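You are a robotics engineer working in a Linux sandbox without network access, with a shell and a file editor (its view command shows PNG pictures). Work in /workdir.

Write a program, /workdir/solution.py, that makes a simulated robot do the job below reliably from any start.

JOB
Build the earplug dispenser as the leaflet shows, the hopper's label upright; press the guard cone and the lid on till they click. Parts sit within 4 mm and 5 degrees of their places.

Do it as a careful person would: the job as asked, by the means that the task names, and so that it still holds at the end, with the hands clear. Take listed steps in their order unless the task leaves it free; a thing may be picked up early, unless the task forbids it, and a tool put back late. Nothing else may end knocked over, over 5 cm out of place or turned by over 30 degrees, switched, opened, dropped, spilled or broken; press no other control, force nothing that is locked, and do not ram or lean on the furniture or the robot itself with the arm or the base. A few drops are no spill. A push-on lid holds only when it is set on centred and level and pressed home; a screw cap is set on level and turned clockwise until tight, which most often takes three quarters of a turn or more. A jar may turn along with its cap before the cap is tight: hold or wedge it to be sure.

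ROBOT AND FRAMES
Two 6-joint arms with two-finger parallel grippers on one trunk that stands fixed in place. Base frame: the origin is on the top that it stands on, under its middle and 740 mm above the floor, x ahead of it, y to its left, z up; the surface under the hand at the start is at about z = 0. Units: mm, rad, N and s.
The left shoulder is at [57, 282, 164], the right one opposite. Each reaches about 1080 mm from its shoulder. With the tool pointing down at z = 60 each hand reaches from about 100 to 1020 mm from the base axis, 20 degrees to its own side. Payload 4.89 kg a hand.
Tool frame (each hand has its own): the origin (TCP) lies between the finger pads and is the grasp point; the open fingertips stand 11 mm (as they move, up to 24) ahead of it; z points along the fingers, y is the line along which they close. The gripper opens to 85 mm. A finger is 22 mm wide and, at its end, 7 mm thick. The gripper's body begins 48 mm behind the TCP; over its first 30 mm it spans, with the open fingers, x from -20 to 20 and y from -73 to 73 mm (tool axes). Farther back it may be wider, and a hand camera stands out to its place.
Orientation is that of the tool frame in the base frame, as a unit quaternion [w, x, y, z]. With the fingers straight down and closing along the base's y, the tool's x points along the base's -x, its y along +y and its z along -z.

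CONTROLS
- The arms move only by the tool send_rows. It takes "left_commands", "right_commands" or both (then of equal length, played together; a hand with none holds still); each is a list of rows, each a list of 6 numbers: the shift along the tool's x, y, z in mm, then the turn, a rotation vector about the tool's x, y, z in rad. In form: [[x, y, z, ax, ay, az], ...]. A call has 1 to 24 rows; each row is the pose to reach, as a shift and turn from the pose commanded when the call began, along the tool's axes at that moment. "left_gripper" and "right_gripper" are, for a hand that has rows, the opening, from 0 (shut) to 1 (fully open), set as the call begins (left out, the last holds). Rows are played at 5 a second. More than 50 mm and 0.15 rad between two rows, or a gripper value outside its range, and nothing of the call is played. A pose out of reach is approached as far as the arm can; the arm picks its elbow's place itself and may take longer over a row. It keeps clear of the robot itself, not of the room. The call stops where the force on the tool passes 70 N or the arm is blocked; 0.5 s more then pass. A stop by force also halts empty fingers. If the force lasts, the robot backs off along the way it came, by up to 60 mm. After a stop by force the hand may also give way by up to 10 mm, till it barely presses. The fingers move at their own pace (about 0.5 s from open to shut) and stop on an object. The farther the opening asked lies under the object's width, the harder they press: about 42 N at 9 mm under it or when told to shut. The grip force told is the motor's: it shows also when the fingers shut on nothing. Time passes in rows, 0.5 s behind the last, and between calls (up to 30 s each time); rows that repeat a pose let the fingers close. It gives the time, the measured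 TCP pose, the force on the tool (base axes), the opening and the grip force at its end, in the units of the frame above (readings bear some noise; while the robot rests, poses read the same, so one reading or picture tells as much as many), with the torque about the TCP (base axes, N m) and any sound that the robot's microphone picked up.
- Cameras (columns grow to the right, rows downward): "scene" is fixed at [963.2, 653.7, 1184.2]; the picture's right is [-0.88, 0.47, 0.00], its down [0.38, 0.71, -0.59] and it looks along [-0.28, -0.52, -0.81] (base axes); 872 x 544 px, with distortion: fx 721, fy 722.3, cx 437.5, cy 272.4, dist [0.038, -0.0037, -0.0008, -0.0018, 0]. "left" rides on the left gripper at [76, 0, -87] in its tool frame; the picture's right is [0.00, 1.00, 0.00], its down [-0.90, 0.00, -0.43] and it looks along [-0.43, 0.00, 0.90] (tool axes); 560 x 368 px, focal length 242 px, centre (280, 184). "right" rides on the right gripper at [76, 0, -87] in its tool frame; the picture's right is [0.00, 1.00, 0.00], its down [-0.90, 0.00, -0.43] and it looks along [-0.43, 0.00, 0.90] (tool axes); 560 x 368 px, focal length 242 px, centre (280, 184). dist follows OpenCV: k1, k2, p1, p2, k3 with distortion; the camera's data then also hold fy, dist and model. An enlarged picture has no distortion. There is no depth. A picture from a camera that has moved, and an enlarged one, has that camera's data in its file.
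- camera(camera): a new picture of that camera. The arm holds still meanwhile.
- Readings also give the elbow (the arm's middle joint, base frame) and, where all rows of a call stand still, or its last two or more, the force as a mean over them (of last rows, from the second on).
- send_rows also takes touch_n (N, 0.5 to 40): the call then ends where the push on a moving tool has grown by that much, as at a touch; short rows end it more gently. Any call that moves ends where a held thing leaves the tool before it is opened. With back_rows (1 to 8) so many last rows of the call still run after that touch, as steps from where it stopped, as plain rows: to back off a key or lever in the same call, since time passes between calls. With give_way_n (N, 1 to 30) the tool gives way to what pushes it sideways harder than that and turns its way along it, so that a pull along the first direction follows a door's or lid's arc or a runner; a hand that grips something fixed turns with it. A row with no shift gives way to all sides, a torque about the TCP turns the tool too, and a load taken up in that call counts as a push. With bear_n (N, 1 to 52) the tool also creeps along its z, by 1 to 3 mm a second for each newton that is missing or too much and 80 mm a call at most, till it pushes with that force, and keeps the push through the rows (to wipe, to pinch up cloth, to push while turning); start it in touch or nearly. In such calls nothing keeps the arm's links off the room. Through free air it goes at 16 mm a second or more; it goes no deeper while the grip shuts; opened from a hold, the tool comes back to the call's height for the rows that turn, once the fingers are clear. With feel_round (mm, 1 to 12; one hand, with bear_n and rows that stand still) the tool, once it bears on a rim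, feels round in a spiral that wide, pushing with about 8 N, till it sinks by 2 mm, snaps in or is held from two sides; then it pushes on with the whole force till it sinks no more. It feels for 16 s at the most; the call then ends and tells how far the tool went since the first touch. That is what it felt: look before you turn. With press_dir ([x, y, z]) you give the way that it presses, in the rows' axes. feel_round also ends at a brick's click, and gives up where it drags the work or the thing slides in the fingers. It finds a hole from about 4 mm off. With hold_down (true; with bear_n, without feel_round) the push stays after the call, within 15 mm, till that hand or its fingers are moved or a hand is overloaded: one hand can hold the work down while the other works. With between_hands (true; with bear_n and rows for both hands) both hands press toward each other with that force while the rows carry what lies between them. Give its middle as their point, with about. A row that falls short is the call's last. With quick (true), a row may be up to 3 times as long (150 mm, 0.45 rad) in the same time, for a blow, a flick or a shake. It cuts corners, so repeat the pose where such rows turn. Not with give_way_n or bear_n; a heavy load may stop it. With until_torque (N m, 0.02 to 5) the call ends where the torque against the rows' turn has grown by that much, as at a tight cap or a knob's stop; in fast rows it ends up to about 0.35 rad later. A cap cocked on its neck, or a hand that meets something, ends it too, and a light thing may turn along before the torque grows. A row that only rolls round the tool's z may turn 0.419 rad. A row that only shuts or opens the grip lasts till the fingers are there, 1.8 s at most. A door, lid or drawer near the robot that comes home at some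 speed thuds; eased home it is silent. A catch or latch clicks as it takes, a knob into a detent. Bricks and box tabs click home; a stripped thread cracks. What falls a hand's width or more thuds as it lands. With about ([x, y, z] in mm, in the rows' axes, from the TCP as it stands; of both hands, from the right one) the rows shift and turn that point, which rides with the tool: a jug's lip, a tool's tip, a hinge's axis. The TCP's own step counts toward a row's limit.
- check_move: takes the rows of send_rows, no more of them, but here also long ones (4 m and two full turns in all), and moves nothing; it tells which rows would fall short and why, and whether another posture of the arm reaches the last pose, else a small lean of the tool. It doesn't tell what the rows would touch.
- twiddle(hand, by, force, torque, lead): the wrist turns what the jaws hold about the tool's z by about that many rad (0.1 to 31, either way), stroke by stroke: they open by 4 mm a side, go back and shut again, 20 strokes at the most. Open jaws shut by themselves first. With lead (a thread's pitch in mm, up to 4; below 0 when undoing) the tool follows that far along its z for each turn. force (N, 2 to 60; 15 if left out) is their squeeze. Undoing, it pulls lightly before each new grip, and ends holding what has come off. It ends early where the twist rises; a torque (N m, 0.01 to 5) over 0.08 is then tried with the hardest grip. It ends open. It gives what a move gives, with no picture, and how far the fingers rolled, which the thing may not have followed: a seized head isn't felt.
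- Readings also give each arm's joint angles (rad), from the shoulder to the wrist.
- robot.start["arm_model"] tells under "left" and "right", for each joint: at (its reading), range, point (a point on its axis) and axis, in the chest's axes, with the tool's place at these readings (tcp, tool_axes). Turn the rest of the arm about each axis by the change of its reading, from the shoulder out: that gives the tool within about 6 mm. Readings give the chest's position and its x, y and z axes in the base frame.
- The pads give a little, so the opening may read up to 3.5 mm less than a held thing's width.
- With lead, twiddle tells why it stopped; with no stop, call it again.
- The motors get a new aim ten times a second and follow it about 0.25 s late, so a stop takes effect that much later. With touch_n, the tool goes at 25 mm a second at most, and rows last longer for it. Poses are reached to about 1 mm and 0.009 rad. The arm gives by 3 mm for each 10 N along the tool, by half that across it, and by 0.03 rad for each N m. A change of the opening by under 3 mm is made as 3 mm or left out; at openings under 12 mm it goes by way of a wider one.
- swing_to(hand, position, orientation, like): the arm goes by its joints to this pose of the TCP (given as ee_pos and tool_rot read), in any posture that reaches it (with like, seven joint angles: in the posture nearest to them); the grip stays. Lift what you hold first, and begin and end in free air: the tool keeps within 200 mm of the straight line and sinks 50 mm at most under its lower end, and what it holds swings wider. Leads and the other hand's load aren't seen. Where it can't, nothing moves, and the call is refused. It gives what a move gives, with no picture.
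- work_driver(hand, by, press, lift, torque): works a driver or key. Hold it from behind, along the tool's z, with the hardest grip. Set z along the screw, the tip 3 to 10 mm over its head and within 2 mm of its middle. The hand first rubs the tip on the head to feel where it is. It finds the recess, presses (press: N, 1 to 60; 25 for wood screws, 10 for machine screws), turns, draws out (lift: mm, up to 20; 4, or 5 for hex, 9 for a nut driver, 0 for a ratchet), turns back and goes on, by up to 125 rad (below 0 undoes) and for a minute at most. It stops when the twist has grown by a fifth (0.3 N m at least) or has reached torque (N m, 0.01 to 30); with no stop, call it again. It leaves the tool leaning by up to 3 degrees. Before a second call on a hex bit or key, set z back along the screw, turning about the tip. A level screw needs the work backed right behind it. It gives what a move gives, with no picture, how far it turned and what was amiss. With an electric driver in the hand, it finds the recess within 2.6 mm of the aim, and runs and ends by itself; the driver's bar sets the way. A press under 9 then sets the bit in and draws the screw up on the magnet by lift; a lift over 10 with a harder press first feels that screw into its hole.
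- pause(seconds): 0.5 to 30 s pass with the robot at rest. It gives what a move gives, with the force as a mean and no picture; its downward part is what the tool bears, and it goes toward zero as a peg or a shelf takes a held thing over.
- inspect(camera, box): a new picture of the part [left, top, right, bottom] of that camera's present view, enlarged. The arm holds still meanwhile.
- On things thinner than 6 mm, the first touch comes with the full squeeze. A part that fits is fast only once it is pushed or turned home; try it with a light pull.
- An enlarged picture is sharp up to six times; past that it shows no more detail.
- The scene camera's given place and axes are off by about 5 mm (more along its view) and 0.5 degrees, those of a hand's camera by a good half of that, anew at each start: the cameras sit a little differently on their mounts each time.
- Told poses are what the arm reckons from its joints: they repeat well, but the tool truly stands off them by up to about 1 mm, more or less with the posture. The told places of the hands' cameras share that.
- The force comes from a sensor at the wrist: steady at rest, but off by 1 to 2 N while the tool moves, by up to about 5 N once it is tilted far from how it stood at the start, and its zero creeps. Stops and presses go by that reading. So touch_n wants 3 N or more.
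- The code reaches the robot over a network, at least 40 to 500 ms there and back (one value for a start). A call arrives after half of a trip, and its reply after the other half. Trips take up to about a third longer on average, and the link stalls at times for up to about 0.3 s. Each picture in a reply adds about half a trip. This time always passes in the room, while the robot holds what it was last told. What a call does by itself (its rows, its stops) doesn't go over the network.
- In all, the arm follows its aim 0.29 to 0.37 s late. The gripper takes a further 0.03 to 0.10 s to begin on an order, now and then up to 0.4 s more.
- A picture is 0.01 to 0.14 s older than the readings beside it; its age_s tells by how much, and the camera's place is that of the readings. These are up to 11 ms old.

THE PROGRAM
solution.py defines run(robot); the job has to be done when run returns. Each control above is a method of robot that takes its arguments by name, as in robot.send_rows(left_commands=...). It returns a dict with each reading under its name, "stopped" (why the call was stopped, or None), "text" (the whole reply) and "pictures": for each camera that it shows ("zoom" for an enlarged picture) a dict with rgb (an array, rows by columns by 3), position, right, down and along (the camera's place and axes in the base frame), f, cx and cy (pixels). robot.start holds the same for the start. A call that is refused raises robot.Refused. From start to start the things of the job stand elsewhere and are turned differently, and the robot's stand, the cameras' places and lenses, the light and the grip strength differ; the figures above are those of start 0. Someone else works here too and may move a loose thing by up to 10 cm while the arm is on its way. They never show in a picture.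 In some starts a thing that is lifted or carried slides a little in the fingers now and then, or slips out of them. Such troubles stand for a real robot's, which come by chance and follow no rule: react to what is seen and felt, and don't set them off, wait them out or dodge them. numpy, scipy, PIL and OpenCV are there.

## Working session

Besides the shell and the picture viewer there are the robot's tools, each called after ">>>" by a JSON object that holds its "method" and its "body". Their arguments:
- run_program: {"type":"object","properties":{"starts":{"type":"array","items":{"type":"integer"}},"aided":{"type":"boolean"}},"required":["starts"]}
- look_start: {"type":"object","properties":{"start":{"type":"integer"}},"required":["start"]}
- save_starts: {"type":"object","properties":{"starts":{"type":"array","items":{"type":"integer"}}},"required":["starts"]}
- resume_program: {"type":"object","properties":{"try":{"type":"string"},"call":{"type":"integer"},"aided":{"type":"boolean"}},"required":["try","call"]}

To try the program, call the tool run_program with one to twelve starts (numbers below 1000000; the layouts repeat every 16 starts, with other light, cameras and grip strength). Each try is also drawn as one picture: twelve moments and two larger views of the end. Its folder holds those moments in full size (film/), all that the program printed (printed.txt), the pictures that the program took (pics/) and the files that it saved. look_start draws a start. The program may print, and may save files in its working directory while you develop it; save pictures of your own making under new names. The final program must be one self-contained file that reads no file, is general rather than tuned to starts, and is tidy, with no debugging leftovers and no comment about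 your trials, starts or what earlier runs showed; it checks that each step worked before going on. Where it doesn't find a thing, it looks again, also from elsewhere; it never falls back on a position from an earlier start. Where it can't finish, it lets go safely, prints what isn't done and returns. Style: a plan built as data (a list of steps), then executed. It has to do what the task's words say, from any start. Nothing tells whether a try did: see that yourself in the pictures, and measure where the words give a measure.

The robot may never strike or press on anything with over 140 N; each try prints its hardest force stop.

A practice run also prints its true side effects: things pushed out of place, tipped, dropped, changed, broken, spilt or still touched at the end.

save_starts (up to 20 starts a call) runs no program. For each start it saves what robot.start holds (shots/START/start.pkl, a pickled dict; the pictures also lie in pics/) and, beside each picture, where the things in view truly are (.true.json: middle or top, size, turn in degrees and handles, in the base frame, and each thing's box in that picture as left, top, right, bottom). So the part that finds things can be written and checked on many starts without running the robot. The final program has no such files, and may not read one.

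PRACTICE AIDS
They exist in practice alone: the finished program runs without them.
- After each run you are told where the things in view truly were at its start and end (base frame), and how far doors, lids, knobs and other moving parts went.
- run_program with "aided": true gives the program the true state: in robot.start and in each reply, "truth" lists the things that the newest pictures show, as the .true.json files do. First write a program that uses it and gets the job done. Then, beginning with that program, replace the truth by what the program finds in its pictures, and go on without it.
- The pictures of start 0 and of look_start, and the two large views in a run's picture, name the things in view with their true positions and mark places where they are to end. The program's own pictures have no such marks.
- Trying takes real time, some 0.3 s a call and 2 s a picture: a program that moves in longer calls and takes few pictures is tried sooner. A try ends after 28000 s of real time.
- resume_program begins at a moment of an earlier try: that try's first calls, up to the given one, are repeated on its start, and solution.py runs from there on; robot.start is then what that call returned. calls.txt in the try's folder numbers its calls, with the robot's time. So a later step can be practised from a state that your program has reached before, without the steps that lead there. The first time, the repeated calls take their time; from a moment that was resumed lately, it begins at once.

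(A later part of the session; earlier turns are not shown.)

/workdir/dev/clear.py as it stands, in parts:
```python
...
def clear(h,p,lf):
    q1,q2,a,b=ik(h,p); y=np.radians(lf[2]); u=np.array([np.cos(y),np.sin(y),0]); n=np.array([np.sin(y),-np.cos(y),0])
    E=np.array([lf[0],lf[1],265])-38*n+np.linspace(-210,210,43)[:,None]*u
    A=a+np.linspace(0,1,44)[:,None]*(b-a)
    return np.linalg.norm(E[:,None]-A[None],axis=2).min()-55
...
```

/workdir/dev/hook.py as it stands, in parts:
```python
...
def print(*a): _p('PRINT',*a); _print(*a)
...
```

>>> {"method": "run_program", "body": {"starts": [25,26,27,28,29,30,31,32,37], "aided": true}}

```text
start 25: the program ran to its end; ended at 546 s after 218 calls; force stops 0; side effects: none; picture: runs/012_start25/film.png
truly, at the start (base frame, mm): dispenser foot middle [608.0, -22.0, 18.0], turned -166.0 degrees; dispenser leg middle [634.0, -381.0, 49.0], turned 94.0 degrees; dispenser leg middle [630.0, -321.0, 49.0], turned 94.0 degrees; dispenser leg middle [626.0, -262.0, 49.0], turned 94.0 degrees; catch dish middle [540.0, -251.0, 16.0], turned 94.0 degrees; wheel housing middle [477.0, -357.0, 32.0], turned 94.0 degrees; metering wheel middle [584.0, 175.0, 18.0], turned 83.0 degrees; clear hopper middle [462.0, 298.0, 52.0], turned 83.0 degrees; guard cone middle [568.0, 302.0, 18.0], turned 119.0 degrees; hopper lid middle [464.0, 189.0, 21.0], turned 83.0 degrees; hopper tray middle [521.0, 238.0, 6.0], turned 83.0 degrees; leg tray middle [545.0, -312.0, 12.0], turned 94.0 degrees; leaflet middle [215.0, -15.0, 133.0], turned 98.0 degrees
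truly, at the end (base frame, mm): dispenser foot middle [608.0, -22.0, 18.0], turned -167.0 degrees; dispenser leg middle [621.0, -77.0, 59.0], turned 97.0 degrees; dispenser leg middle [648.0, 16.0, 59.0], turned 127.0 degrees; dispenser leg middle [554.0, -7.0, 59.0], turned 98.0 degrees; catch dish middle [608.0, -22.0, 26.0], turned 68.0 degrees; wheel housing middle [598.0, -19.0, 116.0], turned 74.0 degrees; metering wheel middle [608.0, -23.0, 118.0], turned 74.0 degrees; clear hopper middle [608.0, -23.0, 166.0], turned 86.0 degrees; guard cone middle [608.0, -22.0, 146.0], turned 123.0 degrees; hopper lid middle [608.0, -23.0, 223.0], turned 86.0 degrees; leg tray middle [545.0, -312.0, 12.0], turned 94.0 degrees; hopper tray middle [521.0, 238.0, 6.0], turned 83.0 degrees; leaflet middle [215.0, -15.0, 133.0], turned 98.0 degrees
The dispenser is built.

start 26: the program ran to its end; ended at 478 s after 217 calls; force stops 0; side effects: none; picture: runs/012_start26/film.png
truly, at the start (base frame, mm): dispenser foot middle [595.0, -38.0, 18.0], turned 177.0 degrees; dispenser leg middle [605.0, -375.0, 49.0], turned 94.0 degrees; dispenser leg middle [602.0, -315.0, 49.0], turned 94.0 degrees; dispenser leg middle [598.0, -255.0, 49.0], turned 94.0 degrees; catch dish middle [512.0, -243.0, 16.0], turned 94.0 degrees; wheel housing middle [448.0, -349.0, 32.0], turned 94.0 degrees; metering wheel middle [597.0, 158.0, 18.0], turned 79.0 degrees; clear hopper middle [516.0, 306.0, 52.0], turned -141.0 degrees; guard cone middle [618.0, 266.0, 18.0], turned 79.0 degrees; hopper lid middle [479.0, 180.0, 21.0], turned 79.0 degrees; leg tray middle [516.0, -305.0, 12.0], turned 94.0 degrees; hopper tray middle [539.0, 225.0, 6.0], turned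 79.0 degrees; leaflet middle [224.0, -101.0, 133.0], turned 83.0 degrees
truly, at the end (base frame, mm): dispenser foot middle [595.0, -38.0, 18.0], turned 177.0 degrees; dispenser leg middle [592.0, -93.0, 59.0], turned 91.0 degrees; dispenser leg middle [548.0, -7.0, 59.0], turned 121.0 degrees; dispenser leg middle [645.0, -12.0, 59.0], turned 91.0 degrees; catch dish middle [595.0, -37.0, 26.0], turned 110.0 degrees; wheel housing middle [586.0, -32.0, 116.0], turned 57.0 degrees; metering wheel middle [595.0, -37.0, 118.0], turned 57.0 degrees; clear hopper middle [595.0, -37.0, 166.0], turned -143.0 degrees; guard cone middle [595.0, -37.0, 146.0], turned 76.0 degrees; hopper lid middle [595.0, -37.0, 223.0], turned 76.0 degrees; leg tray middle [516.0, -305.0, 12.0], turned 94.0 degrees; hopper tray middle [539.0, 226.0, 6.0], turned 79.0 degrees; leaflet middle [229.0, -104.0, 133.0], turned 85.0 degrees
The dispenser is built.

start 27: the program ran to its end; ended at 447 s after 216 calls; force stops 0; side effects: none; picture: runs/012_start27/film.png
truly, at the start (base frame, mm): dispenser foot middle [526.0, -32.0, 18.0], turned 141.0 degrees; dispenser leg middle [588.0, -391.0, 49.0], turned 79.0 degrees; dispenser leg middle [600.0, -332.0, 49.0], turned 79.0 degrees; dispenser leg middle [611.0, -273.0, 49.0], turned 79.0 degrees; catch dish middle [531.0, -240.0, 16.0], turned 79.0 degrees; wheel housing middle [442.0, -326.0, 32.0], turned 79.0 degrees; metering wheel middle [598.0, 216.0, 18.0], turned 90.0 degrees; clear hopper middle [463.0, 323.0, 52.0], turned 90.0 degrees; guard cone middle [598.0, 326.0, 18.0], turned 90.0 degrees; hopper lid middle [478.0, 215.0, 21.0], turned 90.0 degrees; leg tray middle [519.0, -301.0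, 12.0], turned 79.0 degrees; hopper tray middle [528.0, 271.0, 6.0], turned 90.0 degrees; leaflet middle [210.0, 22.0, 133.0], turned 91.0 degrees
truly, at the end (base frame, mm): dispenser foot middle [526.0, -32.0, 18.0], turned 141.0 degrees; dispenser leg middle [491.0, -75.0, 59.0], turned 79.0 degrees; dispenser leg middle [507.0, 21.0, 59.0], turned 55.0 degrees; dispenser leg middle [581.0, -41.0, 59.0], turned 79.0 degrees; catch dish middle [526.0, -31.0, 26.0], turned 69.0 degrees; wheel housing middle [523.0, -22.0, 116.0], turned 21.0 degrees; metering wheel middle [526.0, -32.0, 118.0], turned 81.0 degrees; clear hopper middle [527.0, -32.0, 166.0], turned 90.0 degrees; guard cone middle [526.0, -31.0, 146.0], turned 91.0 degrees; hopper lid middle [527.0, -32.0, 223.0], turned 86.0 degrees; leg tray middle [519.0, -301.0, 12.0], turned 79.0 degrees; hopper tray middle [528.0, 271.0, 6.0], turned 90.0 degrees; leaflet middle [210.0, 22.0, 133.0], turned 91.0 degrees
The dispenser is built.

start 28: the program ran to its end; ended at 467 s after 216 calls; force stops 0; side effects: none; picture: runs/012_start28/film.png
truly, at the start (base frame, mm): dispenser foot middle [505.0, 12.0, 18.0], turned -147.0 degrees; dispenser leg middle [620.0, -315.0, 49.0], turned 92.0 degrees; dispenser leg middle [618.0, -255.0, 49.0], turned 92.0 degrees; dispenser leg middle [616.0, -195.0, 49.0], turned 92.0 degrees; catch dish middle [530.0, -181.0, 16.0], turned 92.0 degrees; wheel housing middle [464.0, -286.0, 32.0], turned 92.0 degrees; metering wheel middle [596.0, 247.0, 18.0], turned 95.0 degrees; clear hopper middle [498.0, 355.0, 52.0], turned 104.0 degrees; guard cone middle [600.0, 353.0, 18.0], turned 101.0 degrees; hopper lid middle [477.0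, 236.0, 21.0], turned 95.0 degrees; hopper tray middle [522.0, 296.0, 6.0], turned 95.0 degrees; leg tray middle [533.0, -243.0, 12.0], turned 92.0 degrees; leaflet middle [230.0, -71.0, 133.0], turned 82.0 degrees
truly, at the end (base frame, mm): dispenser foot middle [505.0, 12.0, 18.0], turned -147.0 degrees; dispenser leg middle [449.0, 9.0, 59.0], turned 96.0 degrees; dispenser leg middle [530.0, 62.0, 59.0], turned 126.0 degrees; dispenser leg middle [535.0, -35.0, 59.0], turned 96.0 degrees; catch dish middle [505.0, 11.0, 26.0], turned 85.0 degrees; wheel housing middle [495.0, 11.0, 116.0], turned 93.0 degrees; metering wheel middle [505.0, 12.0, 118.0], turned 93.0 degrees; clear hopper middle [506.0, 11.0, 166.0], turned 106.0 degrees; guard cone middle [505.0, 12.0, 146.0], turned 103.0 degrees; hopper lid middle [506.0, 11.0, 223.0], turned 97.0 degrees; hopper tray middle [522.0, 296.0, 6.0], turned 95.0 degrees; leg tray middle [533.0, -243.0, 12.0], turned 92.0 degrees; leaflet middle [230.0, -71.0, 133.0], turned 82.0 degrees
The dispenser is built.

start 29: the program ran to its end; ended at 548 s after 216 calls; force stops 0; side effects: none; picture: runs/012_start29/film.png
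truly, at the start (base frame, mm): dispenser foot middle [523.0, -95.0, 18.0], turned -108.0 degrees; dispenser leg middle [613.0, -416.0, 49.0], turned 86.0 degrees; dispenser leg middle [617.0, -356.0, 49.0], turned 86.0 degrees; dispenser leg middle [622.0, -296.0, 49.0], turned 86.0 degrees; catch dish middle [538.0, -273.0, 16.0], turned 86.0 degrees; wheel housing middle [460.0, -369.0, 32.0], turned 86.0 degrees; metering wheel middle [590.0, 140.0, 18.0], turned 99.0 degrees; clear hopper middle [491.0, 254.0, 52.0], turned -172.0 degrees; guard cone middle [574.0, 249.0, 18.0], turned 99.0 degrees; hopper lid middle [472.0, 121.0, 21.0], turned 99.0 degrees; hopper tray middle [513.0, 184.0, 6.0], turned 99.0 degrees; leg tray middle [534.0, -335.0, 12.0], turned 86.0 degrees; leaflet middle [199.0, -21.0, 133.0], turned 79.0 degrees
truly, at the end (base frame, mm): dispenser foot middle [523.0, -95.0, 18.0], turned -108.0 degrees; dispenser leg middle [576.0, -112.0, 59.0], turned 85.0 degrees; dispenser leg middle [482.0, -132.0, 59.0], turned 55.0 degrees; dispenser leg middle [511.0, -40.0, 59.0], turned 59.0 degrees; catch dish middle [523.0, -95.0, 26.0], turned 68.0 degrees; wheel housing middle [515.0, -102.0, 116.0], turned 132.0 degrees; metering wheel middle [523.0, -95.0, 118.0], turned 73.0 degrees; clear hopper middle [523.0, -95.0, 166.0], turned -170.0 degrees; guard cone middle [523.0, -95.0, 146.0], turned 101.0 degrees; hopper lid middle [523.0, -95.0, 223.0], turned 103.0 degrees; leg tray middle [534.0, -335.0, 12.0], turned 86.0 degrees; hopper tray middle [513.0, 184.0, 6.0], turned 99.0 degrees; leaflet middle [215.0, -18.0, 133.0], turned 83.0 degrees
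The dispenser is built.

start 30: the program ran to its end; ended at 471 s after 218 calls; force stops 0; side effects: none; picture: runs/012_start30/film.png
truly, at the start (base frame, mm): dispenser foot middle [513.0, -45.0, 18.0], turned -147.0 degrees; dispenser leg middle [651.0, -380.0, 49.0], turned 90.0 degrees; dispenser leg middle [652.0, -320.0, 49.0], turned 90.0 degrees; dispenser leg middle [652.0, -260.0, 49.0], turned 90.0 degrees; catch dish middle [567.0, -243.0, 16.0], turned 90.0 degrees; wheel housing middle [496.0, -344.0, 32.0], turned 90.0 degrees; metering wheel middle [593.0, 181.0, 18.0], turned 89.0 degrees; clear hopper middle [477.0, 310.0, 52.0], turned -92.0 degrees; guard cone middle [595.0, 291.0, 18.0], turned 89.0 degrees; hopper lid middle [473.0, 183.0, 21.0], turned 89.0 degrees; hopper tray middle [524.0, 238.0, 6.0], turned 89.0 degrees; leg tray middle [567.0, -305.0, 12.0], turned 90.0 degrees; leaflet middle [237.0, -30.0, 133.0], turned 97.0 degrees
truly, at the end (base frame, mm): dispenser foot middle [513.0, -45.0, 18.0], turned -147.0 degrees; dispenser leg middle [457.0, -47.0, 59.0], turned 79.0 degrees; dispenser leg middle [538.0, 5.0, 59.0], turned 63.0 degrees; dispenser leg middle [543.0, -91.0, 59.0], turned 93.0 degrees; catch dish middle [513.0, -44.0, 26.0], turned 82.0 degrees; wheel housing middle [502.0, -45.0, 116.0], turned 93.0 degrees; metering wheel middle [513.0, -45.0, 118.0], turned 93.0 degrees; clear hopper middle [512.0, -44.0, 166.0], turned -89.0 degrees; guard cone middle [513.0, -45.0, 146.0], turned 92.0 degrees; hopper lid middle [512.0, -44.0, 223.0], turned 92.0 degrees; hopper tray middle [524.0, 238.0, 6.0], turned 89.0 degrees; leg tray middle [567.0, -305.0, 12.0], turned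 90.0 degrees; leaflet middle [237.0, -30.0, 133.0], turned 97.0 degrees
The dispenser is built.

start 31: the program ran to its end; ended at 444 s after 216 calls; force stops 0; side effects: none; picture: runs/012_start31/film.png
truly, at the start (base frame, mm): dispenser foot middle [630.0, -6.0, 18.0], turned -61.0 degrees; dispenser leg middle [614.0, -331.0, 49.0], turned 105.0 degrees; dispenser leg middle [598.0, -273.0, 49.0], turned 105.0 degrees; dispenser leg middle [583.0, -215.0, 49.0], turned 105.0 degrees; catch dish middle [496.0, -220.0, 16.0], turned 105.0 degrees; wheel housing middle [455.0, -337.0, 32.0], turned 105.0 degrees; metering wheel middle [615.0, 256.0, 18.0], turned 104.0 degrees; clear hopper middle [469.0, 341.0, 52.0], turned 140.0 degrees; guard cone middle [561.0, 390.0, 18.0], turned 99.0 degrees; hopper lid middle [499.0, 225.0, 21.0], turned 104.0 degrees; leg tray middle [512.0, -280.0, 12.0], turned 105.0 degrees; hopper tray middle [533.0, 292.0, 6.0], turned 104.0 degrees
truly, at the end (base frame, mm): dispenser foot middle [631.0, -5.0, 18.0], turned -61.0 degrees; dispenser leg middle [583.0, 24.0, 59.0], turned 124.0 degrees; dispenser leg middle [630.0, -61.0, 59.0], turned 124.0 degrees; dispenser leg middle [680.0, 22.0, 59.0], turned 104.0 degrees; catch dish middle [631.0, -4.0, 26.0], turned 53.0 degrees; wheel housing middle [622.0, 1.0, 116.0], turned 59.0 degrees; metering wheel middle [631.0, -4.0, 118.0], turned 119.0 degrees; clear hopper middle [630.0, -4.0, 166.0], turned 139.0 degrees; guard cone middle [631.0, -5.0, 146.0], turned 98.0 degrees; hopper lid middle [630.0, -4.0, 223.0], turned 103.0 degrees; leg tray middle [512.0, -280.0, 12.0], turned 105.0 degrees; hopper tray middle [533.0,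 292.0, 6.0], turned 104.0 degrees; leaflet middle [208.0, -33.0, 133.0], turned 85.0 degrees
The dispenser is built.

start 32: the program ran to its end; ended at 464 s after 217 calls; force stops 0; side effects: none; picture: runs/012_start32/film.png
truly, at the start (base frame, mm): dispenser foot middle [502.0, -23.0, 18.0], turned -25.0 degrees; dispenser leg middle [567.0, -385.0, 49.0], turned 95.0 degrees; dispenser leg middle [562.0, -325.0, 49.0], turned 95.0 degrees; dispenser leg middle [556.0, -266.0, 49.0], turned 95.0 degrees; catch dish middle [470.0, -257.0, 16.0], turned 95.0 degrees; wheel housing middle [409.0, -365.0, 32.0], turned 95.0 degrees; metering wheel middle [545.0, 206.0, 18.0], turned 87.0 degrees; clear hopper middle [441.0, 334.0, 52.0], turned -44.0 degrees; guard cone middle [551.0, 315.0, 18.0], turned 87.0 degrees; hopper lid middle [426.0, 211.0, 21.0], turned 87.0 degrees; leg tray middle [476.0, -318.0, 12.0], turned 95.0 degrees; hopper tray middle [478.0, 264.0, 6.0], turned 87.0 degrees; leaflet middle [189.0, -82.0, 133.0], turned 87.0 degrees
truly, at the end (base frame, mm): dispenser foot middle [502.0, -22.0, 18.0], turned -25.0 degrees; dispenser leg middle [534.0, -68.0, 59.0], turned 100.0 degrees; dispenser leg middle [526.0, 28.0, 59.0], turned 130.0 degrees; dispenser leg middle [446.0, -27.0, 59.0], turned 100.0 degrees; catch dish middle [502.0, -22.0, 26.0], turned 89.0 degrees; wheel housing middle [492.0, -23.0, 116.0], turned 95.0 degrees; metering wheel middle [502.0, -22.0, 118.0], turned 95.0 degrees; clear hopper middle [502.0, -22.0, 166.0], turned -38.0 degrees; guard cone middle [502.0, -22.0, 146.0], turned 82.0 degrees; hopper lid middle [502.0, -22.0, 223.0], turned 82.0 degrees; leg tray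 middle [476.0, -318.0, 12.0], turned 95.0 degrees; hopper tray middle [478.0, 264.0, 6.0], turned 87.0 degrees; leaflet middle [207.0, -90.0, 133.0], turned 92.0 degrees
The dispenser is built.

start 37: the program ran to its end; ended at 509 s after 222 calls; force stops 0; side effects: none; picture: runs/012_start37/film.png
truly, at the start (base frame, mm): dispenser foot middle [505.0, -35.0, 18.0], turned -3.0 degrees; dispenser leg middle [604.0, -367.0, 49.0], turned 84.0 degrees; dispenser leg middle [610.0, -307.0, 49.0], turned 84.0 degrees; dispenser leg middle [616.0, -247.0, 49.0], turned 84.0 degrees; catch dish middle [533.0, -222.0, 16.0], turned 84.0 degrees; wheel housing middle [453.0, -317.0, 32.0], turned 84.0 degrees; metering wheel middle [575.0, 170.0, 18.0], turned 72.0 degrees; clear hopper middle [500.0, 331.0, 52.0], turned 158.0 degrees; guard cone middle [590.0, 282.0, 18.0], turned -102.0 degrees; hopper lid middle [461.0, 207.0, 21.0], turned 72.0 degrees; leg tray middle [527.0, -284.0, 12.0], turned 84.0 degrees; hopper tray middle [526.0, 244.0, 6.0], turned 72.0 degrees
truly, at the end (base frame, mm): dispenser foot middle [506.0, -36.0, 18.0], turned -3.0 degrees; dispenser leg middle [456.0, -61.0, 59.0], turned 49.0 degrees; dispenser leg middle [553.0, -67.0, 59.0], turned 81.0 degrees; dispenser leg middle [509.0, 20.0, 59.0], turned 51.0 degrees; catch dish middle [506.0, -37.0, 26.0], turned 110.0 degrees; wheel housing middle [497.0, -41.0, 116.0], turned 117.0 degrees; metering wheel middle [506.0, -36.0, 118.0], turned 57.0 degrees; clear hopper middle [506.0, -36.0, 166.0], turned 155.0 degrees; guard cone middle [506.0, -36.0, 146.0], turned -105.0 degrees; hopper lid middle [506.0, -36.0, 223.0], turned 71.0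 degrees; leg tray middle [527.0, -284.0, 12.0], turned 84.0 degrees; hopper tray middle [526.0, 244.0, 6.0], turned 72.0 degrees; leaflet middle [219.0, 49.0, 133.0], turned 91.0 degrees
The dispenser is built.
```

```bash
cd /workdir; cat > dev/sum.sh <<'P'
#!/bin/bash
# summary of the traces of a run
for d in /workdir/runs/$1_start*; do echo "## $(basename $d)"; grep -E "PRINT|~ true|!|end, cpu|Traceback" $d/trace.txt | grep -v "heard: snap" | grep -v "is built" | cut -c1-170; 
awk '/ v[0-9]+ / && !/cands/ {for(i=5;i<=8;i++) if ($i ~ /^-?0\.[0-9][0-9]$/) { if ($i<0.42) print "LOW " substr($0,1,150); break}}' $d/trace.txt; done
P
chmod +x dev/sum.sh; dev/sum.sh 012
```

```text
## 012_start25
  423 #167       ~ true in-hand change [0.2, -0.1, -2.9] tilt 0 open 18.0 at [609.0, -24.0, 146.0]
  532 #212       ~ true in-hand change [-1.0, -0.1, -1.8] tilt 0 open 25.5 at [610.0, -23.0, 222.0]
  546 #218 end, cpu 76
## 012_start26
  372 #166       ~ true in-hand change [0.2, 0.6, -3.1] tilt 0 open 17.5 at [596.0, -39.0, 146.0]
  478 #217 end, cpu 76
## 012_start27
  347 #165       ~ true in-hand change [-0.6, -0.3, -2.1] tilt 0 open 18.0 at [528.0, -33.0, 146.0]
  447 #216 end, cpu 76
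## 012_start28
  467 #216 end, cpu 75
LOW   208 #89    v31 leg 0.41 [615.5, -194.7, 4.1] t[0.1, 0.0] y-0.0 moved 0.1    TRUE [449, 9, 59] t0 y96 | [531, 62, 59] t0 y126 | [616, -195, 49] t0 y9
## 012_start29
  207 #73       ~ true in-hand change [-0.5, 0.1, 1.6] tilt 0 open 11.6 at [482.0, -133.0, 163.0]
  425 #165       ~ true in-hand change [-0.5, 0.3, -2.0] tilt 0 open 17.6 at [524.0, -95.0, 146.0]
  548 #216 end, cpu 77
## 012_start30
  471 #218 end, cpu 78
## 012_start31
  219 #100       ! send_rows the right upper arm leant on something, up to 11 N
  221 #101       ! send_rows the right upper arm leant on something, up to 10 N
  222 #102       ! send_rows the right upper arm leant on something, up to 9 N
  224 #103       ! send_rows the right upper arm leant on something, up to 9 N
  444 #216 end, cpu 76
LOW   198 #89    v31 leg 0.40 [583.1, -214.7, 4.1] t[0.1, -0.0] y-0.0 moved 0.6    TRUE [582, 24, 59] t0 y124 | [630, -61, 59] t0 y124 | [583, -215, 49] t
## 012_start32
  362 #166       ~ true in-hand change [0.5, -0.6, -2.7] tilt 0 open 17.8 at [504.0, -24.0, 146.0]
  464 #217 end, cpu 77
LOW   169 #68    v24 leg 0.40 [556.3, -265.5, 4.1] t[0.1, 0.1] y-0.0 moved 0.4    TRUE [567, -385, 49] t0 y95 | [526, 28, 59] t0 y130 | [556, -266, 49] t0
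LOW   209 #90    v31 leg 0.38 [567.3, -385.0, 4.1] t[0.1, 0.0] y0.0 moved 0.1    TRUE [567, -385, 49] t0 y95 | [526, 28, 59] t0 y130 | [447, -27, 59] t0 y
## 012_start37
  188 #73       ~ true in-hand change [0.6, 0.3, 8.9] tilt 0 open 11.6 at [604.0, -367.0, 155.0]
  398 #171       ~ true in-hand change [0.7, -0.2, -3.6] tilt 0 open 17.6 at [507.0, -37.0, 146.0]
  497 #216       ~ true in-hand change [0.7, -0.2, -2.0] tilt 0 open 25.6 at [507.0, -36.0, 222.0]
  509 #222 end, cpu 82
LOW    55 #13    v5 foot 0.40 [508.8, -29.6, 4.8] t[-0.3, 0.5] y-3.2 moved 9.6    TRUE [505, -35, 18] t0 y-3
LOW   259 #109    v37 wheel housing 0.02 [471.1, -310.1, 3.9] t[0.2, 0.2] y-35.9 moved 12.7    TRUE [503, -334, 32] t0 y90
```

```bash
cd /workdir; cat dev/clear.py dev/clear2.py; python3 - <<'P'
import pickle,json
s=pickle.load(open('shots/15/start.pkl','rb'))
print(json.dumps(s['arm_model'],default=lambda a:a.tolist())[:2500])
P
grep -n "#9[6-9]\|#10[0-5] " runs/012_start31/trace.txt | cut -c1-160; sed -n 96,105p runs/012_start31/calls.txt | cut -c1-200
```

```text
import numpy as np, json, pickle
from scipy.spatial.transform import Rotation as Rot
def ik(h,p):
    s=1 if h=='right' else -1
    d=np.array([p[0]-60,s*p[1]+420]); L=np.hypot(*d); q1=np.arctan2(d[1],d[0])-np.arcsin(133/L)
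    r=np.sqrt(L*L-133**2)-100; z=p[2]+242-164; D=np.hypot(r,z)
    q2=np.arctan2(r,z)-np.arccos((425**2+D*D-392**2)/(2*425*D))
    u=np.array([np.cos(q1),np.sin(q1),0]); n=np.array([-np.sin(q1),np.cos(q1),0])
    a=np.array([60,-420,164])+138*n; b=a+425*(np.sin(q2)*u+[0,0,np.cos(q2)])
    a[1]*=s; b[1]*=s
    return q1,q2,a,b
def clear(h,p,lf):
    q1,q2,a,b=ik(h,p); y=np.radians(lf[2]); u=np.array([np.cos(y),np.sin(y),0]); n=np.array([np.sin(y),-np.cos(y),0])
    E=np.array([lf[0],lf[1],265])-38*n+np.linspace(-210,210,43)[:,None]*u
    A=a+np.linspace(0,1,44)[:,None]*(b-a)
    return np.linalg.norm(E[:,None]-A[None],axis=2).min()-55
print(ik('right',[522.6,-204,293.6])[:2], ik('left',[660.8,273.7,250.3])[:2])
for i in range(16):
    T=json.load(open(f'shots/{i}/pics/000_scene.true.json'))['things']; d={t['name']:t for t in T}
    if i==14: lf=(237,-30,97)
    elif 'leaflet' not in d: continue
    else: lf=(*d['leaflet']['centre'][:2],d['leaflet']['yaw'])
    f=np.array(d['dispenser foot']['centre'],float); l=np.array(d['dispenser leg']['centre'],float)
    print(i,lf,f[:2],'R dish',round(clear('right',[*f[:2],40],lf)),'R leg',round(clear('right',[f[0]+56,f[1],95],lf)),'R legpick',round(clear('right',[*l[:2],85],lf)),'R look',round(clear('right',[f[0]+60,f[1],200],lf)),'L wheel',round(clear('left',[*f[:2],130],lf)),'L look',round(clear('left',[f[0]+60,f[1],200],lf)),'Lpick',round(clear('left',[*d['metering wheel']['centre'][:2],35],lf)))
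print()
def worst(h,p,tilt):
    t=np.radians(tilt); s=1 if h=='right' else -1
    q=np.array([p[0]-242*np.sin(t),p[1],p[2]-242*(1-np.cos(t))])
    return min(clear(h,q,(187,s*cy,90+s*dy)) for cy in(-105,-70,-30) for dy in (-11,11))-2
for nm,p in (('leg',(652,-260,80)),('leg',(613,-438,80)),('leg',(634,-380,80)),('leg',(590,-173,80)),('dish',(567,-243,25)),('dishplace',(630,-90,40)),('legplace',(686,-90,90)),('housing',(630,-90,140)),('wheel',(620,-250,38)),('cone',(600,-350,38)),('hopper',(516,-306,100)),('look',(650,-300,200)),('look',(650,-300,300))):
    print(nm,p,[round(worst('right',p,t)) for t in (0,10,15,20,25,30,35)])
import numpy as np, json
exec(open('dev/clear.py').read().split("print(ik")[0])
def ik2(h,p,zdir):
    s=1 if h=='right' else -1
    p=np.array(p,float)*[1,s,1]; zd=np.array(zdir)*[1,s,1]
    w=p-242*zd
    d=w[:2]-[60,-420]; L=np.hypot(*d); q1=np.arctan2(d[1],d[0])-np.arcsin(133/L)
    u=np.array([np.cos(q1),np.sin(q1),0]); n=np.array([-np.sin(q1),np.cos(q1),0])
    k=np.cross(zd,n); k/=np.linalg.norm(k); k*=np.sign(k@u)
    w1=w-100*k-[60,-420,164]; r=w1@u; z=w1[2]; D=np.hypot(r,z)
    q2=np.arctan2(r,z)-np.arccos((425**2+D*D-392**2)/(2*425*D))
    a=np.array([60,-420,164])+138*n; b=a+425*(np.sin(q2)*u+[0,0,np.cos(q2)])
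    a[1]*=s; b[1]*=s
    return q1,q2,a,b
def cl(h,p,zd,lf):
    q1,q2,a,b=ik2(h,p,zd); y=np.radians(lf[2]); u=np.array([np.cos(y),np.sin(y),0]); n=np.array([np.sin(y),-np.cos(y),0])
    E=np.array([lf[0],lf[1],265])-38*n+np.linspace(-210,210,43)[:,None]*u
    A=a+np.linspace(0,1,44)[:,None]*(b-a)
    return np.linalg.norm(E[:,None]-A[None],axis=2).min()-57
def zd(t,az): t,az=np.radians([t,az]); return [np.sin(t)*np.cos(az),np.sin(t)*np.sin(az),-np.cos(t)]
print(ik2('right',[480.3,-70.1,301.5],zd(60,180))[:2])
for nm,p,lf in (('3',(613,-438,80),(195,-71,80)),('3',(606,-318,80),(195,-71,80)),('3 dish',(521,-305,25),(195,-71,80)),('3 hous',(466,-411,50),(195,-71,80)),('1',(597,-468,80),(216,-62,80)),('1 place',(680,-88,90),(216,-62,80)),('6 wheel',(577,-286,35),(189,-37,81)),('6 cone',(520,-385,35),(189,-37,81))):
    print(nm,p,'vertical',round(cl('right',p,zd(0,0),lf)))
    for t in (15,30,45): print('   tilt',t,[(az,round(cl('right',p,zd(t,az),lf))) for az in (0,-30,-60,-90,-120,-180,90,45)])
{"left": {"at": [-0.06318, -0.05306, 0.0, 1.77116, 1.71636, 1.57115, -0.06336], "range": [[-2.96706, 2.96706], [-1.65806, 1.95477], [0.0, 0.0], [0.03491, 2.86234], [-1.15192, 4.76475], [-2.96706, 2.96706], [-3.05433, 3.05433]], "point": [[60.0, 420.0, 0.0], [68.7, 282.3, 0.0], [68.7, 282.3, 0.0], [37.9, 411.6, 424.4], [424.9, 436.1, 366.9], [432.9, 309.3, 366.9], [532.6, 315.7, 266.8]], "axis": [[0.0, 0.0, -1.0], [-0.0632, 0.998, 0.0], [0.0, 0.0, 0.0], [-0.0632, 0.998, 0.0], [0.0632, -0.998, 0.0], [0.998, 0.0632, -0.0017], [0.0017, -0.0002, 1.0]], "slides": [false, false, false, false, false, false, false], "tcp": [532.3, 315.7, 124.7], "tool_axes": [[-1.0, 0.0002, 0.0017], [0.0002, 1.0, 0.0002], [-0.0017, 0.0002, -1.0]]}, "right": {"at": [0.19583, 0.2995, 0.0, 1.45072, 1.75039, 1.57045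, 0.19565], "range": [[-2.96706, 2.96706], [-1.65806, 1.95477], [0.0, 0.0], [0.03491, 2.86234], [-1.15192, 4.76475], [-2.96706, 2.96706], [-3.05433, 3.05433]], "point": [[60.0, -420.0, 0.0], [33.1, -284.6, 0.0], [33.1, -284.6, 0.0], [181.6, -388.7, 406.1], [560.0, -313.6, 336.1], [535.2, -189.1, 336.1], [633.3, -169.6, 236.2]], "axis": [[0.0, 0.0, 1.0], [-0.1947, 0.9809, 0.0], [0.0, 0.0, 0.0], [-0.1947, 0.9809, 0.0], [0.1947, -0.9809, 0.0], [-0.9809, -0.1947, -0.0001], [0.0001, 0.0003, -1.0]], "slides": [false, false, false, false, false, false, false], "tcp": [633.3, -169.5, 94.1], "tool_axes": [[-1.0, -0.0002, -0.0001], [-0.0002, 1.0, 0.0003], [0.0001, 0.0003, -1.0]]}}
67:  211 #96    v33 held leg 0.63 [678.9, 22.6, 71.7] t[0.1, -0.1] y-0.8 change [0.1, -0.0, -0.2] [-0.1, -0.1, 0.0]    TRUE [582, 24, 59] t0 y124 | [630, -61, 5
68:  211 #97    v34 foot 0.70 [630.2, -4.9, 0.2] t[0.0, 0.0] y59.1 moved 0.4    TRUE [631, -5, 18] t0 y-61
69:  214 #99    v35 held leg 0.67 [679.8, 21.7, 42.0] t[-0.3, 0.3] y-1.3 change [0.0, -0.0, -0.0] [-0.1, -0.0, 0.0]    TRUE [582, 24, 59] t0 y124 | [630, -61, 5
70:  219 #100       ! send_rows the right upper arm leant on something, up to 11 N
71:  219 #100    height over seat 0.4 [-0.1, 0.3, 0.4] t[-0.0, -0.3] y0.2 F [0.8, -1.0, 0.4]
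72:  221 #101       ! send_rows the right upper arm leant on something, up to 10 N
73:  222 #102       ! send_rows the right upper arm leant on something, up to 9 N
74:  224 #103       ! send_rows the right upper arm leant on something, up to 9 N
75:  226 #105    v36 leg 0.80 [678.0, 22.6, 15.5] t[0.4, -0.1] y-0.9 moved 1.8    TRUE [582, 24, 59] t0 y124 | [630, -61, 59] t0 y124 | [679, 22, 59] t0 y104
76:  226 #105 == wheel housing
96 210.8 s inspect
97 211.2 s inspect
98 213.7 s send_rows
99 213.7 s inspect
100 219.4 s send_rows
101 220.9 s send_rows
102 222.4 s send_rows
103 224.0 s send_rows
104 225.5 s send_rows
105 225.6 s inspect
```

View /workdir/runs/012_start31/film.png

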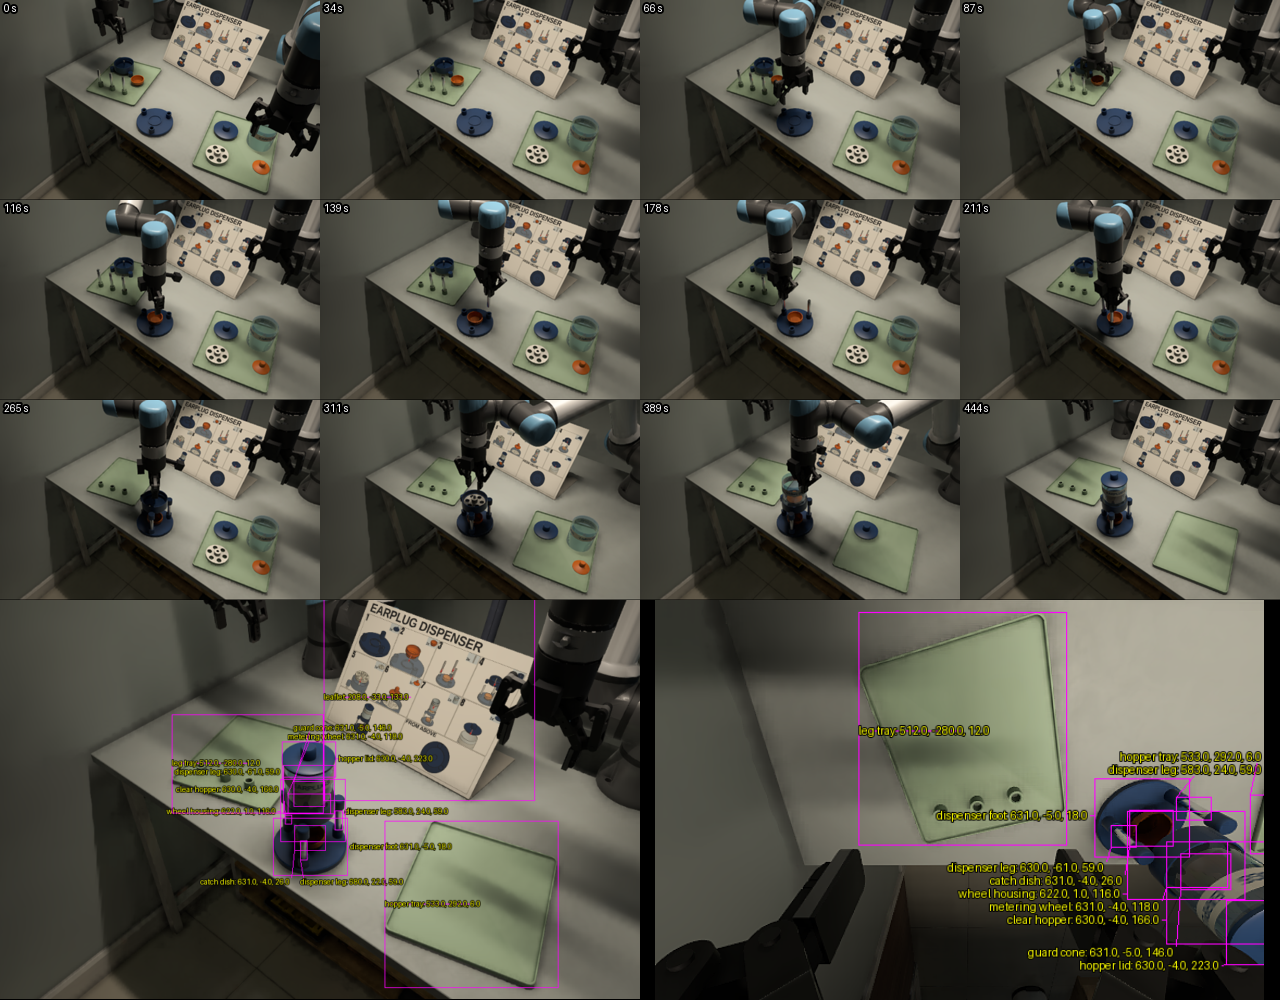

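```bash
cd /workdir; python3 dev/clear.py; python3 dev/clear2.py; for d in runs/009* runs/010* runs/012*; do echo $d $(cat $d/printed.txt $d/trace.txt 2>/dev/null | grep -c leant); done
```

```text
(np.float64(0.1732932193981669), np.float64(0.01074473493723993)) (np.float64(0.022079590583296255), np.float64(0.2862701933296913))
0 (189.0, -82.0, 87.0) [502. -23.] R dish 41 R leg 34 R legpick 5 R look 46 L wheel 137 L look 125 Lpick 113
1 (216.0, -62.0, 80.0) [628. -88.] R dish -1 R leg -9 R legpick -15 R look 2 L wheel 88 L look 60 Lpick 105
3 (195.0, -71.0, 80.0) [534. -94.] R dish 8 R leg 2 R legpick -31 R look 15 L wheel 123 L look 106 Lpick 111
4 (206.0, 94.0, 95.0) [604.  29.] R dish 97 R leg 89 R legpick 132 R look 103 L wheel 35 L look 21 Lpick 8
5 (219.0, 49.0, 91.0) [505. -35.] R dish 112 R leg 107 R legpick 92 R look 124 L wheel 91 L look 79 Lpick 39
6 (189.0, 37.0, 99.0) [471.  70.] R dish 106 R leg 99 R legpick 89 R look 117 L wheel 53 L look 43 Lpick -7
7 (213.0, -100.0, 80.0) [523. -30.] R dish 37 R leg 30 R legpick -7 R look 41 L wheel 170 L look 156 Lpick 142
8 (214.0, 47.0, 97.0) [545.   8.] R dish 103 R leg 95 R legpick 98 R look 113 L wheel 54 L look 42 Lpick 5
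9 (215.0, -15.0, 98.0) [608. -22.] R dish 63 R leg 53 R legpick 62 R look 67 L wheel 51 L look 36 Lpick 51
10 (224.0, -101.0, 83.0) [595. -38.] R dish 32 R leg 24 R legpick 18 R look 36 L wheel 138 L look 120 Lpick 140
11 (210.0, 22.0, 91.0) [526. -32.] R dish 84 R leg 78 R legpick 66 R look 94 L wheel 80 L look 66 Lpick 30
12 (230.0, -71.0, 82.0) [505.  12.] R dish 62 R leg 54 R legpick 22 R look 66 L wheel 173 L look 160 Lpick 124
13 (199.0, -21.0, 79.0) [523. -95.] R dish 29 R leg 25 R legpick 11 R look 38 L wheel 112 L look 95 Lpick 80
14 (237, -30, 97) [513. -45.] R dish 114 R leg 107 R legpick 64 R look 124 L wheel 110 L look 96 Lpick 74

leg (652, -260, 80) [-44, -36, -33, -30, -27, -25, -24]
leg (613, -438, 80) [-40, -45, -47, -48, -48, -48, -47]
leg (634, -380, 80) [-48, -51, -50, -49, -49, -48, -48]
leg (590, -173, 80) [-20, -10, -5, -1, 3, 6, 8]
dish (567, -243, 25) [-35, -27, -24, -21, -19, -18, -18]
dishplace (630, -90, 40) [-31, -20, -15, -11, -7, -5, -3]
legplace (686, -90, 90) [-39, -27, -22, -17, -13, -9, -6]
housing (630, -90, 140) [-15, -3, 3, 8, 12, 17, 20]
wheel (620, -250, 38) [-43, -36, -33, -30, -28, -27, -26]
cone (600, -350, 38) [-53, -51, -49, -48, -47, -46, -47]
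hopper (516, -306, 100) [-21, -13, -10, -7, -4, -2, -1]
look (650, -300, 200) [-36, -27, -23, -19, -16, -13, -11]
look (650, -300, 300) [-31, -22, -17, -13, -9, -5, -2]
(np.float64(0.32141070663087723), np.float64(0.6712421895712226))
3 (613, -438, 80) vertical -31
   tilt 15 [(0, -31), (-30, -35), (-60, -37), (-90, -38), (-120, -38), (-180, -27), (90, -18), (45, -23)]
   tilt 30 [(0, -26), (-30, -36), (-60, -38), (-90, -39), (-120, -42), (-180, -19), (90, -2), (45, -8)]
   tilt 45 [(0, -10), (-30, -36), (-60, -42), (-90, -41), (-120, -45), (-180, -7), (90, 13), (45, 10)]
3 (606, -318, 80) vertical -34
   tilt 15 [(0, -30), (-30, -25), (-60, -24), (-90, -27), (-120, -33), (-180, -41), (90, -38), (45, -36)]
   tilt 30 [(0, -33), (-30, -21), (-60, -16), (-90, -22), (-120, -36), (-180, -40), (90, -30), (45, -34)]
   tilt 45 [(0, -41), (-30, -28), (-60, -15), (-90, -21), (-120, -44), (-180, -27), (90, -15), (45, -20)]
3 dish (521, -305, 25) vertical -27
   tilt 15 [(0, -26), (-30, -19), (-60, -15), (-90, -17), (-120, -23), (-180, -35), (90, -36), (45, -34)]
   tilt 30 [(0, -36), (-30, -20), (-60, -8), (-90, -11), (-120, -24), (-180, -44), (90, -30), (45, -32)]
   tilt 45 [(0, -37), (-30, -32), (-60, -9), (-90, -10), (-120, -31), (-180, -39), (90, -13), (45, -6)]
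3 hous (466, -411, 50) vertical -34
   tilt 15 [(0, -34), (-30, -31), (-60, -26), (-90, -25), (-120, -28), (-180, -35), (90, -28), (45, -31)]
   tilt 30 [(0, -26), (-30, -33), (-60, -20), (-90, -16), (-120, -25), (-180, -34), (90, -10), (45, -12)]
   tilt 45 [(0, 17), (-30, -35), (-60, -24), (-90, -13), (-120, -28), (-180, -28), (90, 12), (45, 18)]
1 (597, -468, 80) vertical -18
   tilt 15 [(0, -17), (-30, -19), (-60, -20), (-90, -21), (-120, -22), (-180, -18), (90, -10), (45, -13)]
   tilt 30 [(0, -14), (-30, -20), (-60, -19), (-90, -20), (-120, -25), (-180, -15), (90, 3), (45, -1)]
   tilt 45 [(0, 0), (-30, -22), (-60, -23), (-90, -21), (-120, -30), (-180, -7), (90, 18), (45, 16)]
1 place (680, -88, 90) vertical -10
   tilt 15 [(0, 3), (-30, 4), (-60, 0), (-90, -9), (-120, -19), (-180, -31), (90, -16), (45, -5)]
   tilt 30 [(0, 8), (-30, 12), (-60, 6), (-90, -12), (-120, -37), (-180, -54), (90, -24), (45, -8)]
   tilt 45 [(0, 3), (-30, 13), (-60, 8), (-90, -22), (-120, -44), (-180, -17), (90, -32), (45, -22)]
6 wheel (577, -286, 35) vertical -9
   tilt 15 [(0, -8), (-30, -6), (-60, -6), (-90, -8), (-120, -11), (-180, -12), (90, -8), (45, -8)]
   tilt 30 [(0, -11), (-30, -7), (-60, -4), (-90, -8), (-120, -17), (-180, -13), (90, 0), (45, -4)]
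   tilt 45 [(0, -13), (-30, -18), (-60, -8), (-90, -13), (-120, -27), (-180, -8), (90, 12), (45, 12)]
6 cone (520, -385, 35) vertical -5
   tilt 15 [(0, -4), (-30, -6), (-60, -6), (-90, -7), (-120, -8), (-180, -5), (90, 3), (45, 1)]
   tilt 30 [(0, 1), (-30, -8), (-60, -6), (-90, -6), (-120, -10), (-180, -3), (90, 17), (45, 16)]
   tilt 45 [(0, 22), (-30, -11), (-60, -12), (-90, -8), (-120, -15), (-180, 3), (90, 34), (45, 41)]
runs/009_start16 0
runs/010_start17 0
runs/010_start18 0
runs/010_start19 0
runs/010_start20 0
runs/010_start21 0
runs/010_start22 0
runs/010_start23 0
runs/010_start24 0
runs/012_start25 0
runs/012_start26 0
runs/012_start27 0
runs/012_start28 0
runs/012_start29 0
runs/012_start30 0
runs/012_start31 4
runs/012_start32 0
runs/012_start37 0
```

```bash
cd /workdir; python3 - <<'P'
import pickle,json,glob
import numpy as np
exec(open('dev/clear.py').read().split("print(ik")[0])
for f in glob.glob('shots/15/pics/*.true.json'):
    print(f,[(t['centre'],t['yaw']) for t in json.load(open(f))['things'] if t['name']=='leaflet'])
L=pickle.load(open('runs/012_start31/log.pkl','rb'))
last=None
for v in L['views']:
    for t in v['truth'] or []:
        if t['name']=='leaflet' and (t['centre'],t['yaw'],t['tilt'])!=last: last=(t['centre'],t['yaw'],t['tilt']); print(v['call'],last)
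for p in ([680,22,95],[680,22,125],[630,-61,95],[630,-5,45]): print(p,clear('right',p,(208,-33,85)),clear('left',p,(208,-33,85)))
P
```

```text
shots/15/pics/000_scene.true.json []
shots/15/pics/000_right.true.json []
shots/15/pics/000_left.true.json []
4 ([204.0, -33.0, 133.0], 84.0, 0)
54 ([207.0, -33.0, 133.0], 85.0, 0)
108 ([208.0, -33.0, 133.0], 85.0, 0)
[680, 22, 95] -1.2451202205031393 51.793247556570265
[680, 22, 125] 3.1288960460404027 57.19562428849751
[630, -61, 95] 22.08842329908056 57.589469059244905
[630, -5, 45] 10.05010093244637 55.90923771431822
```

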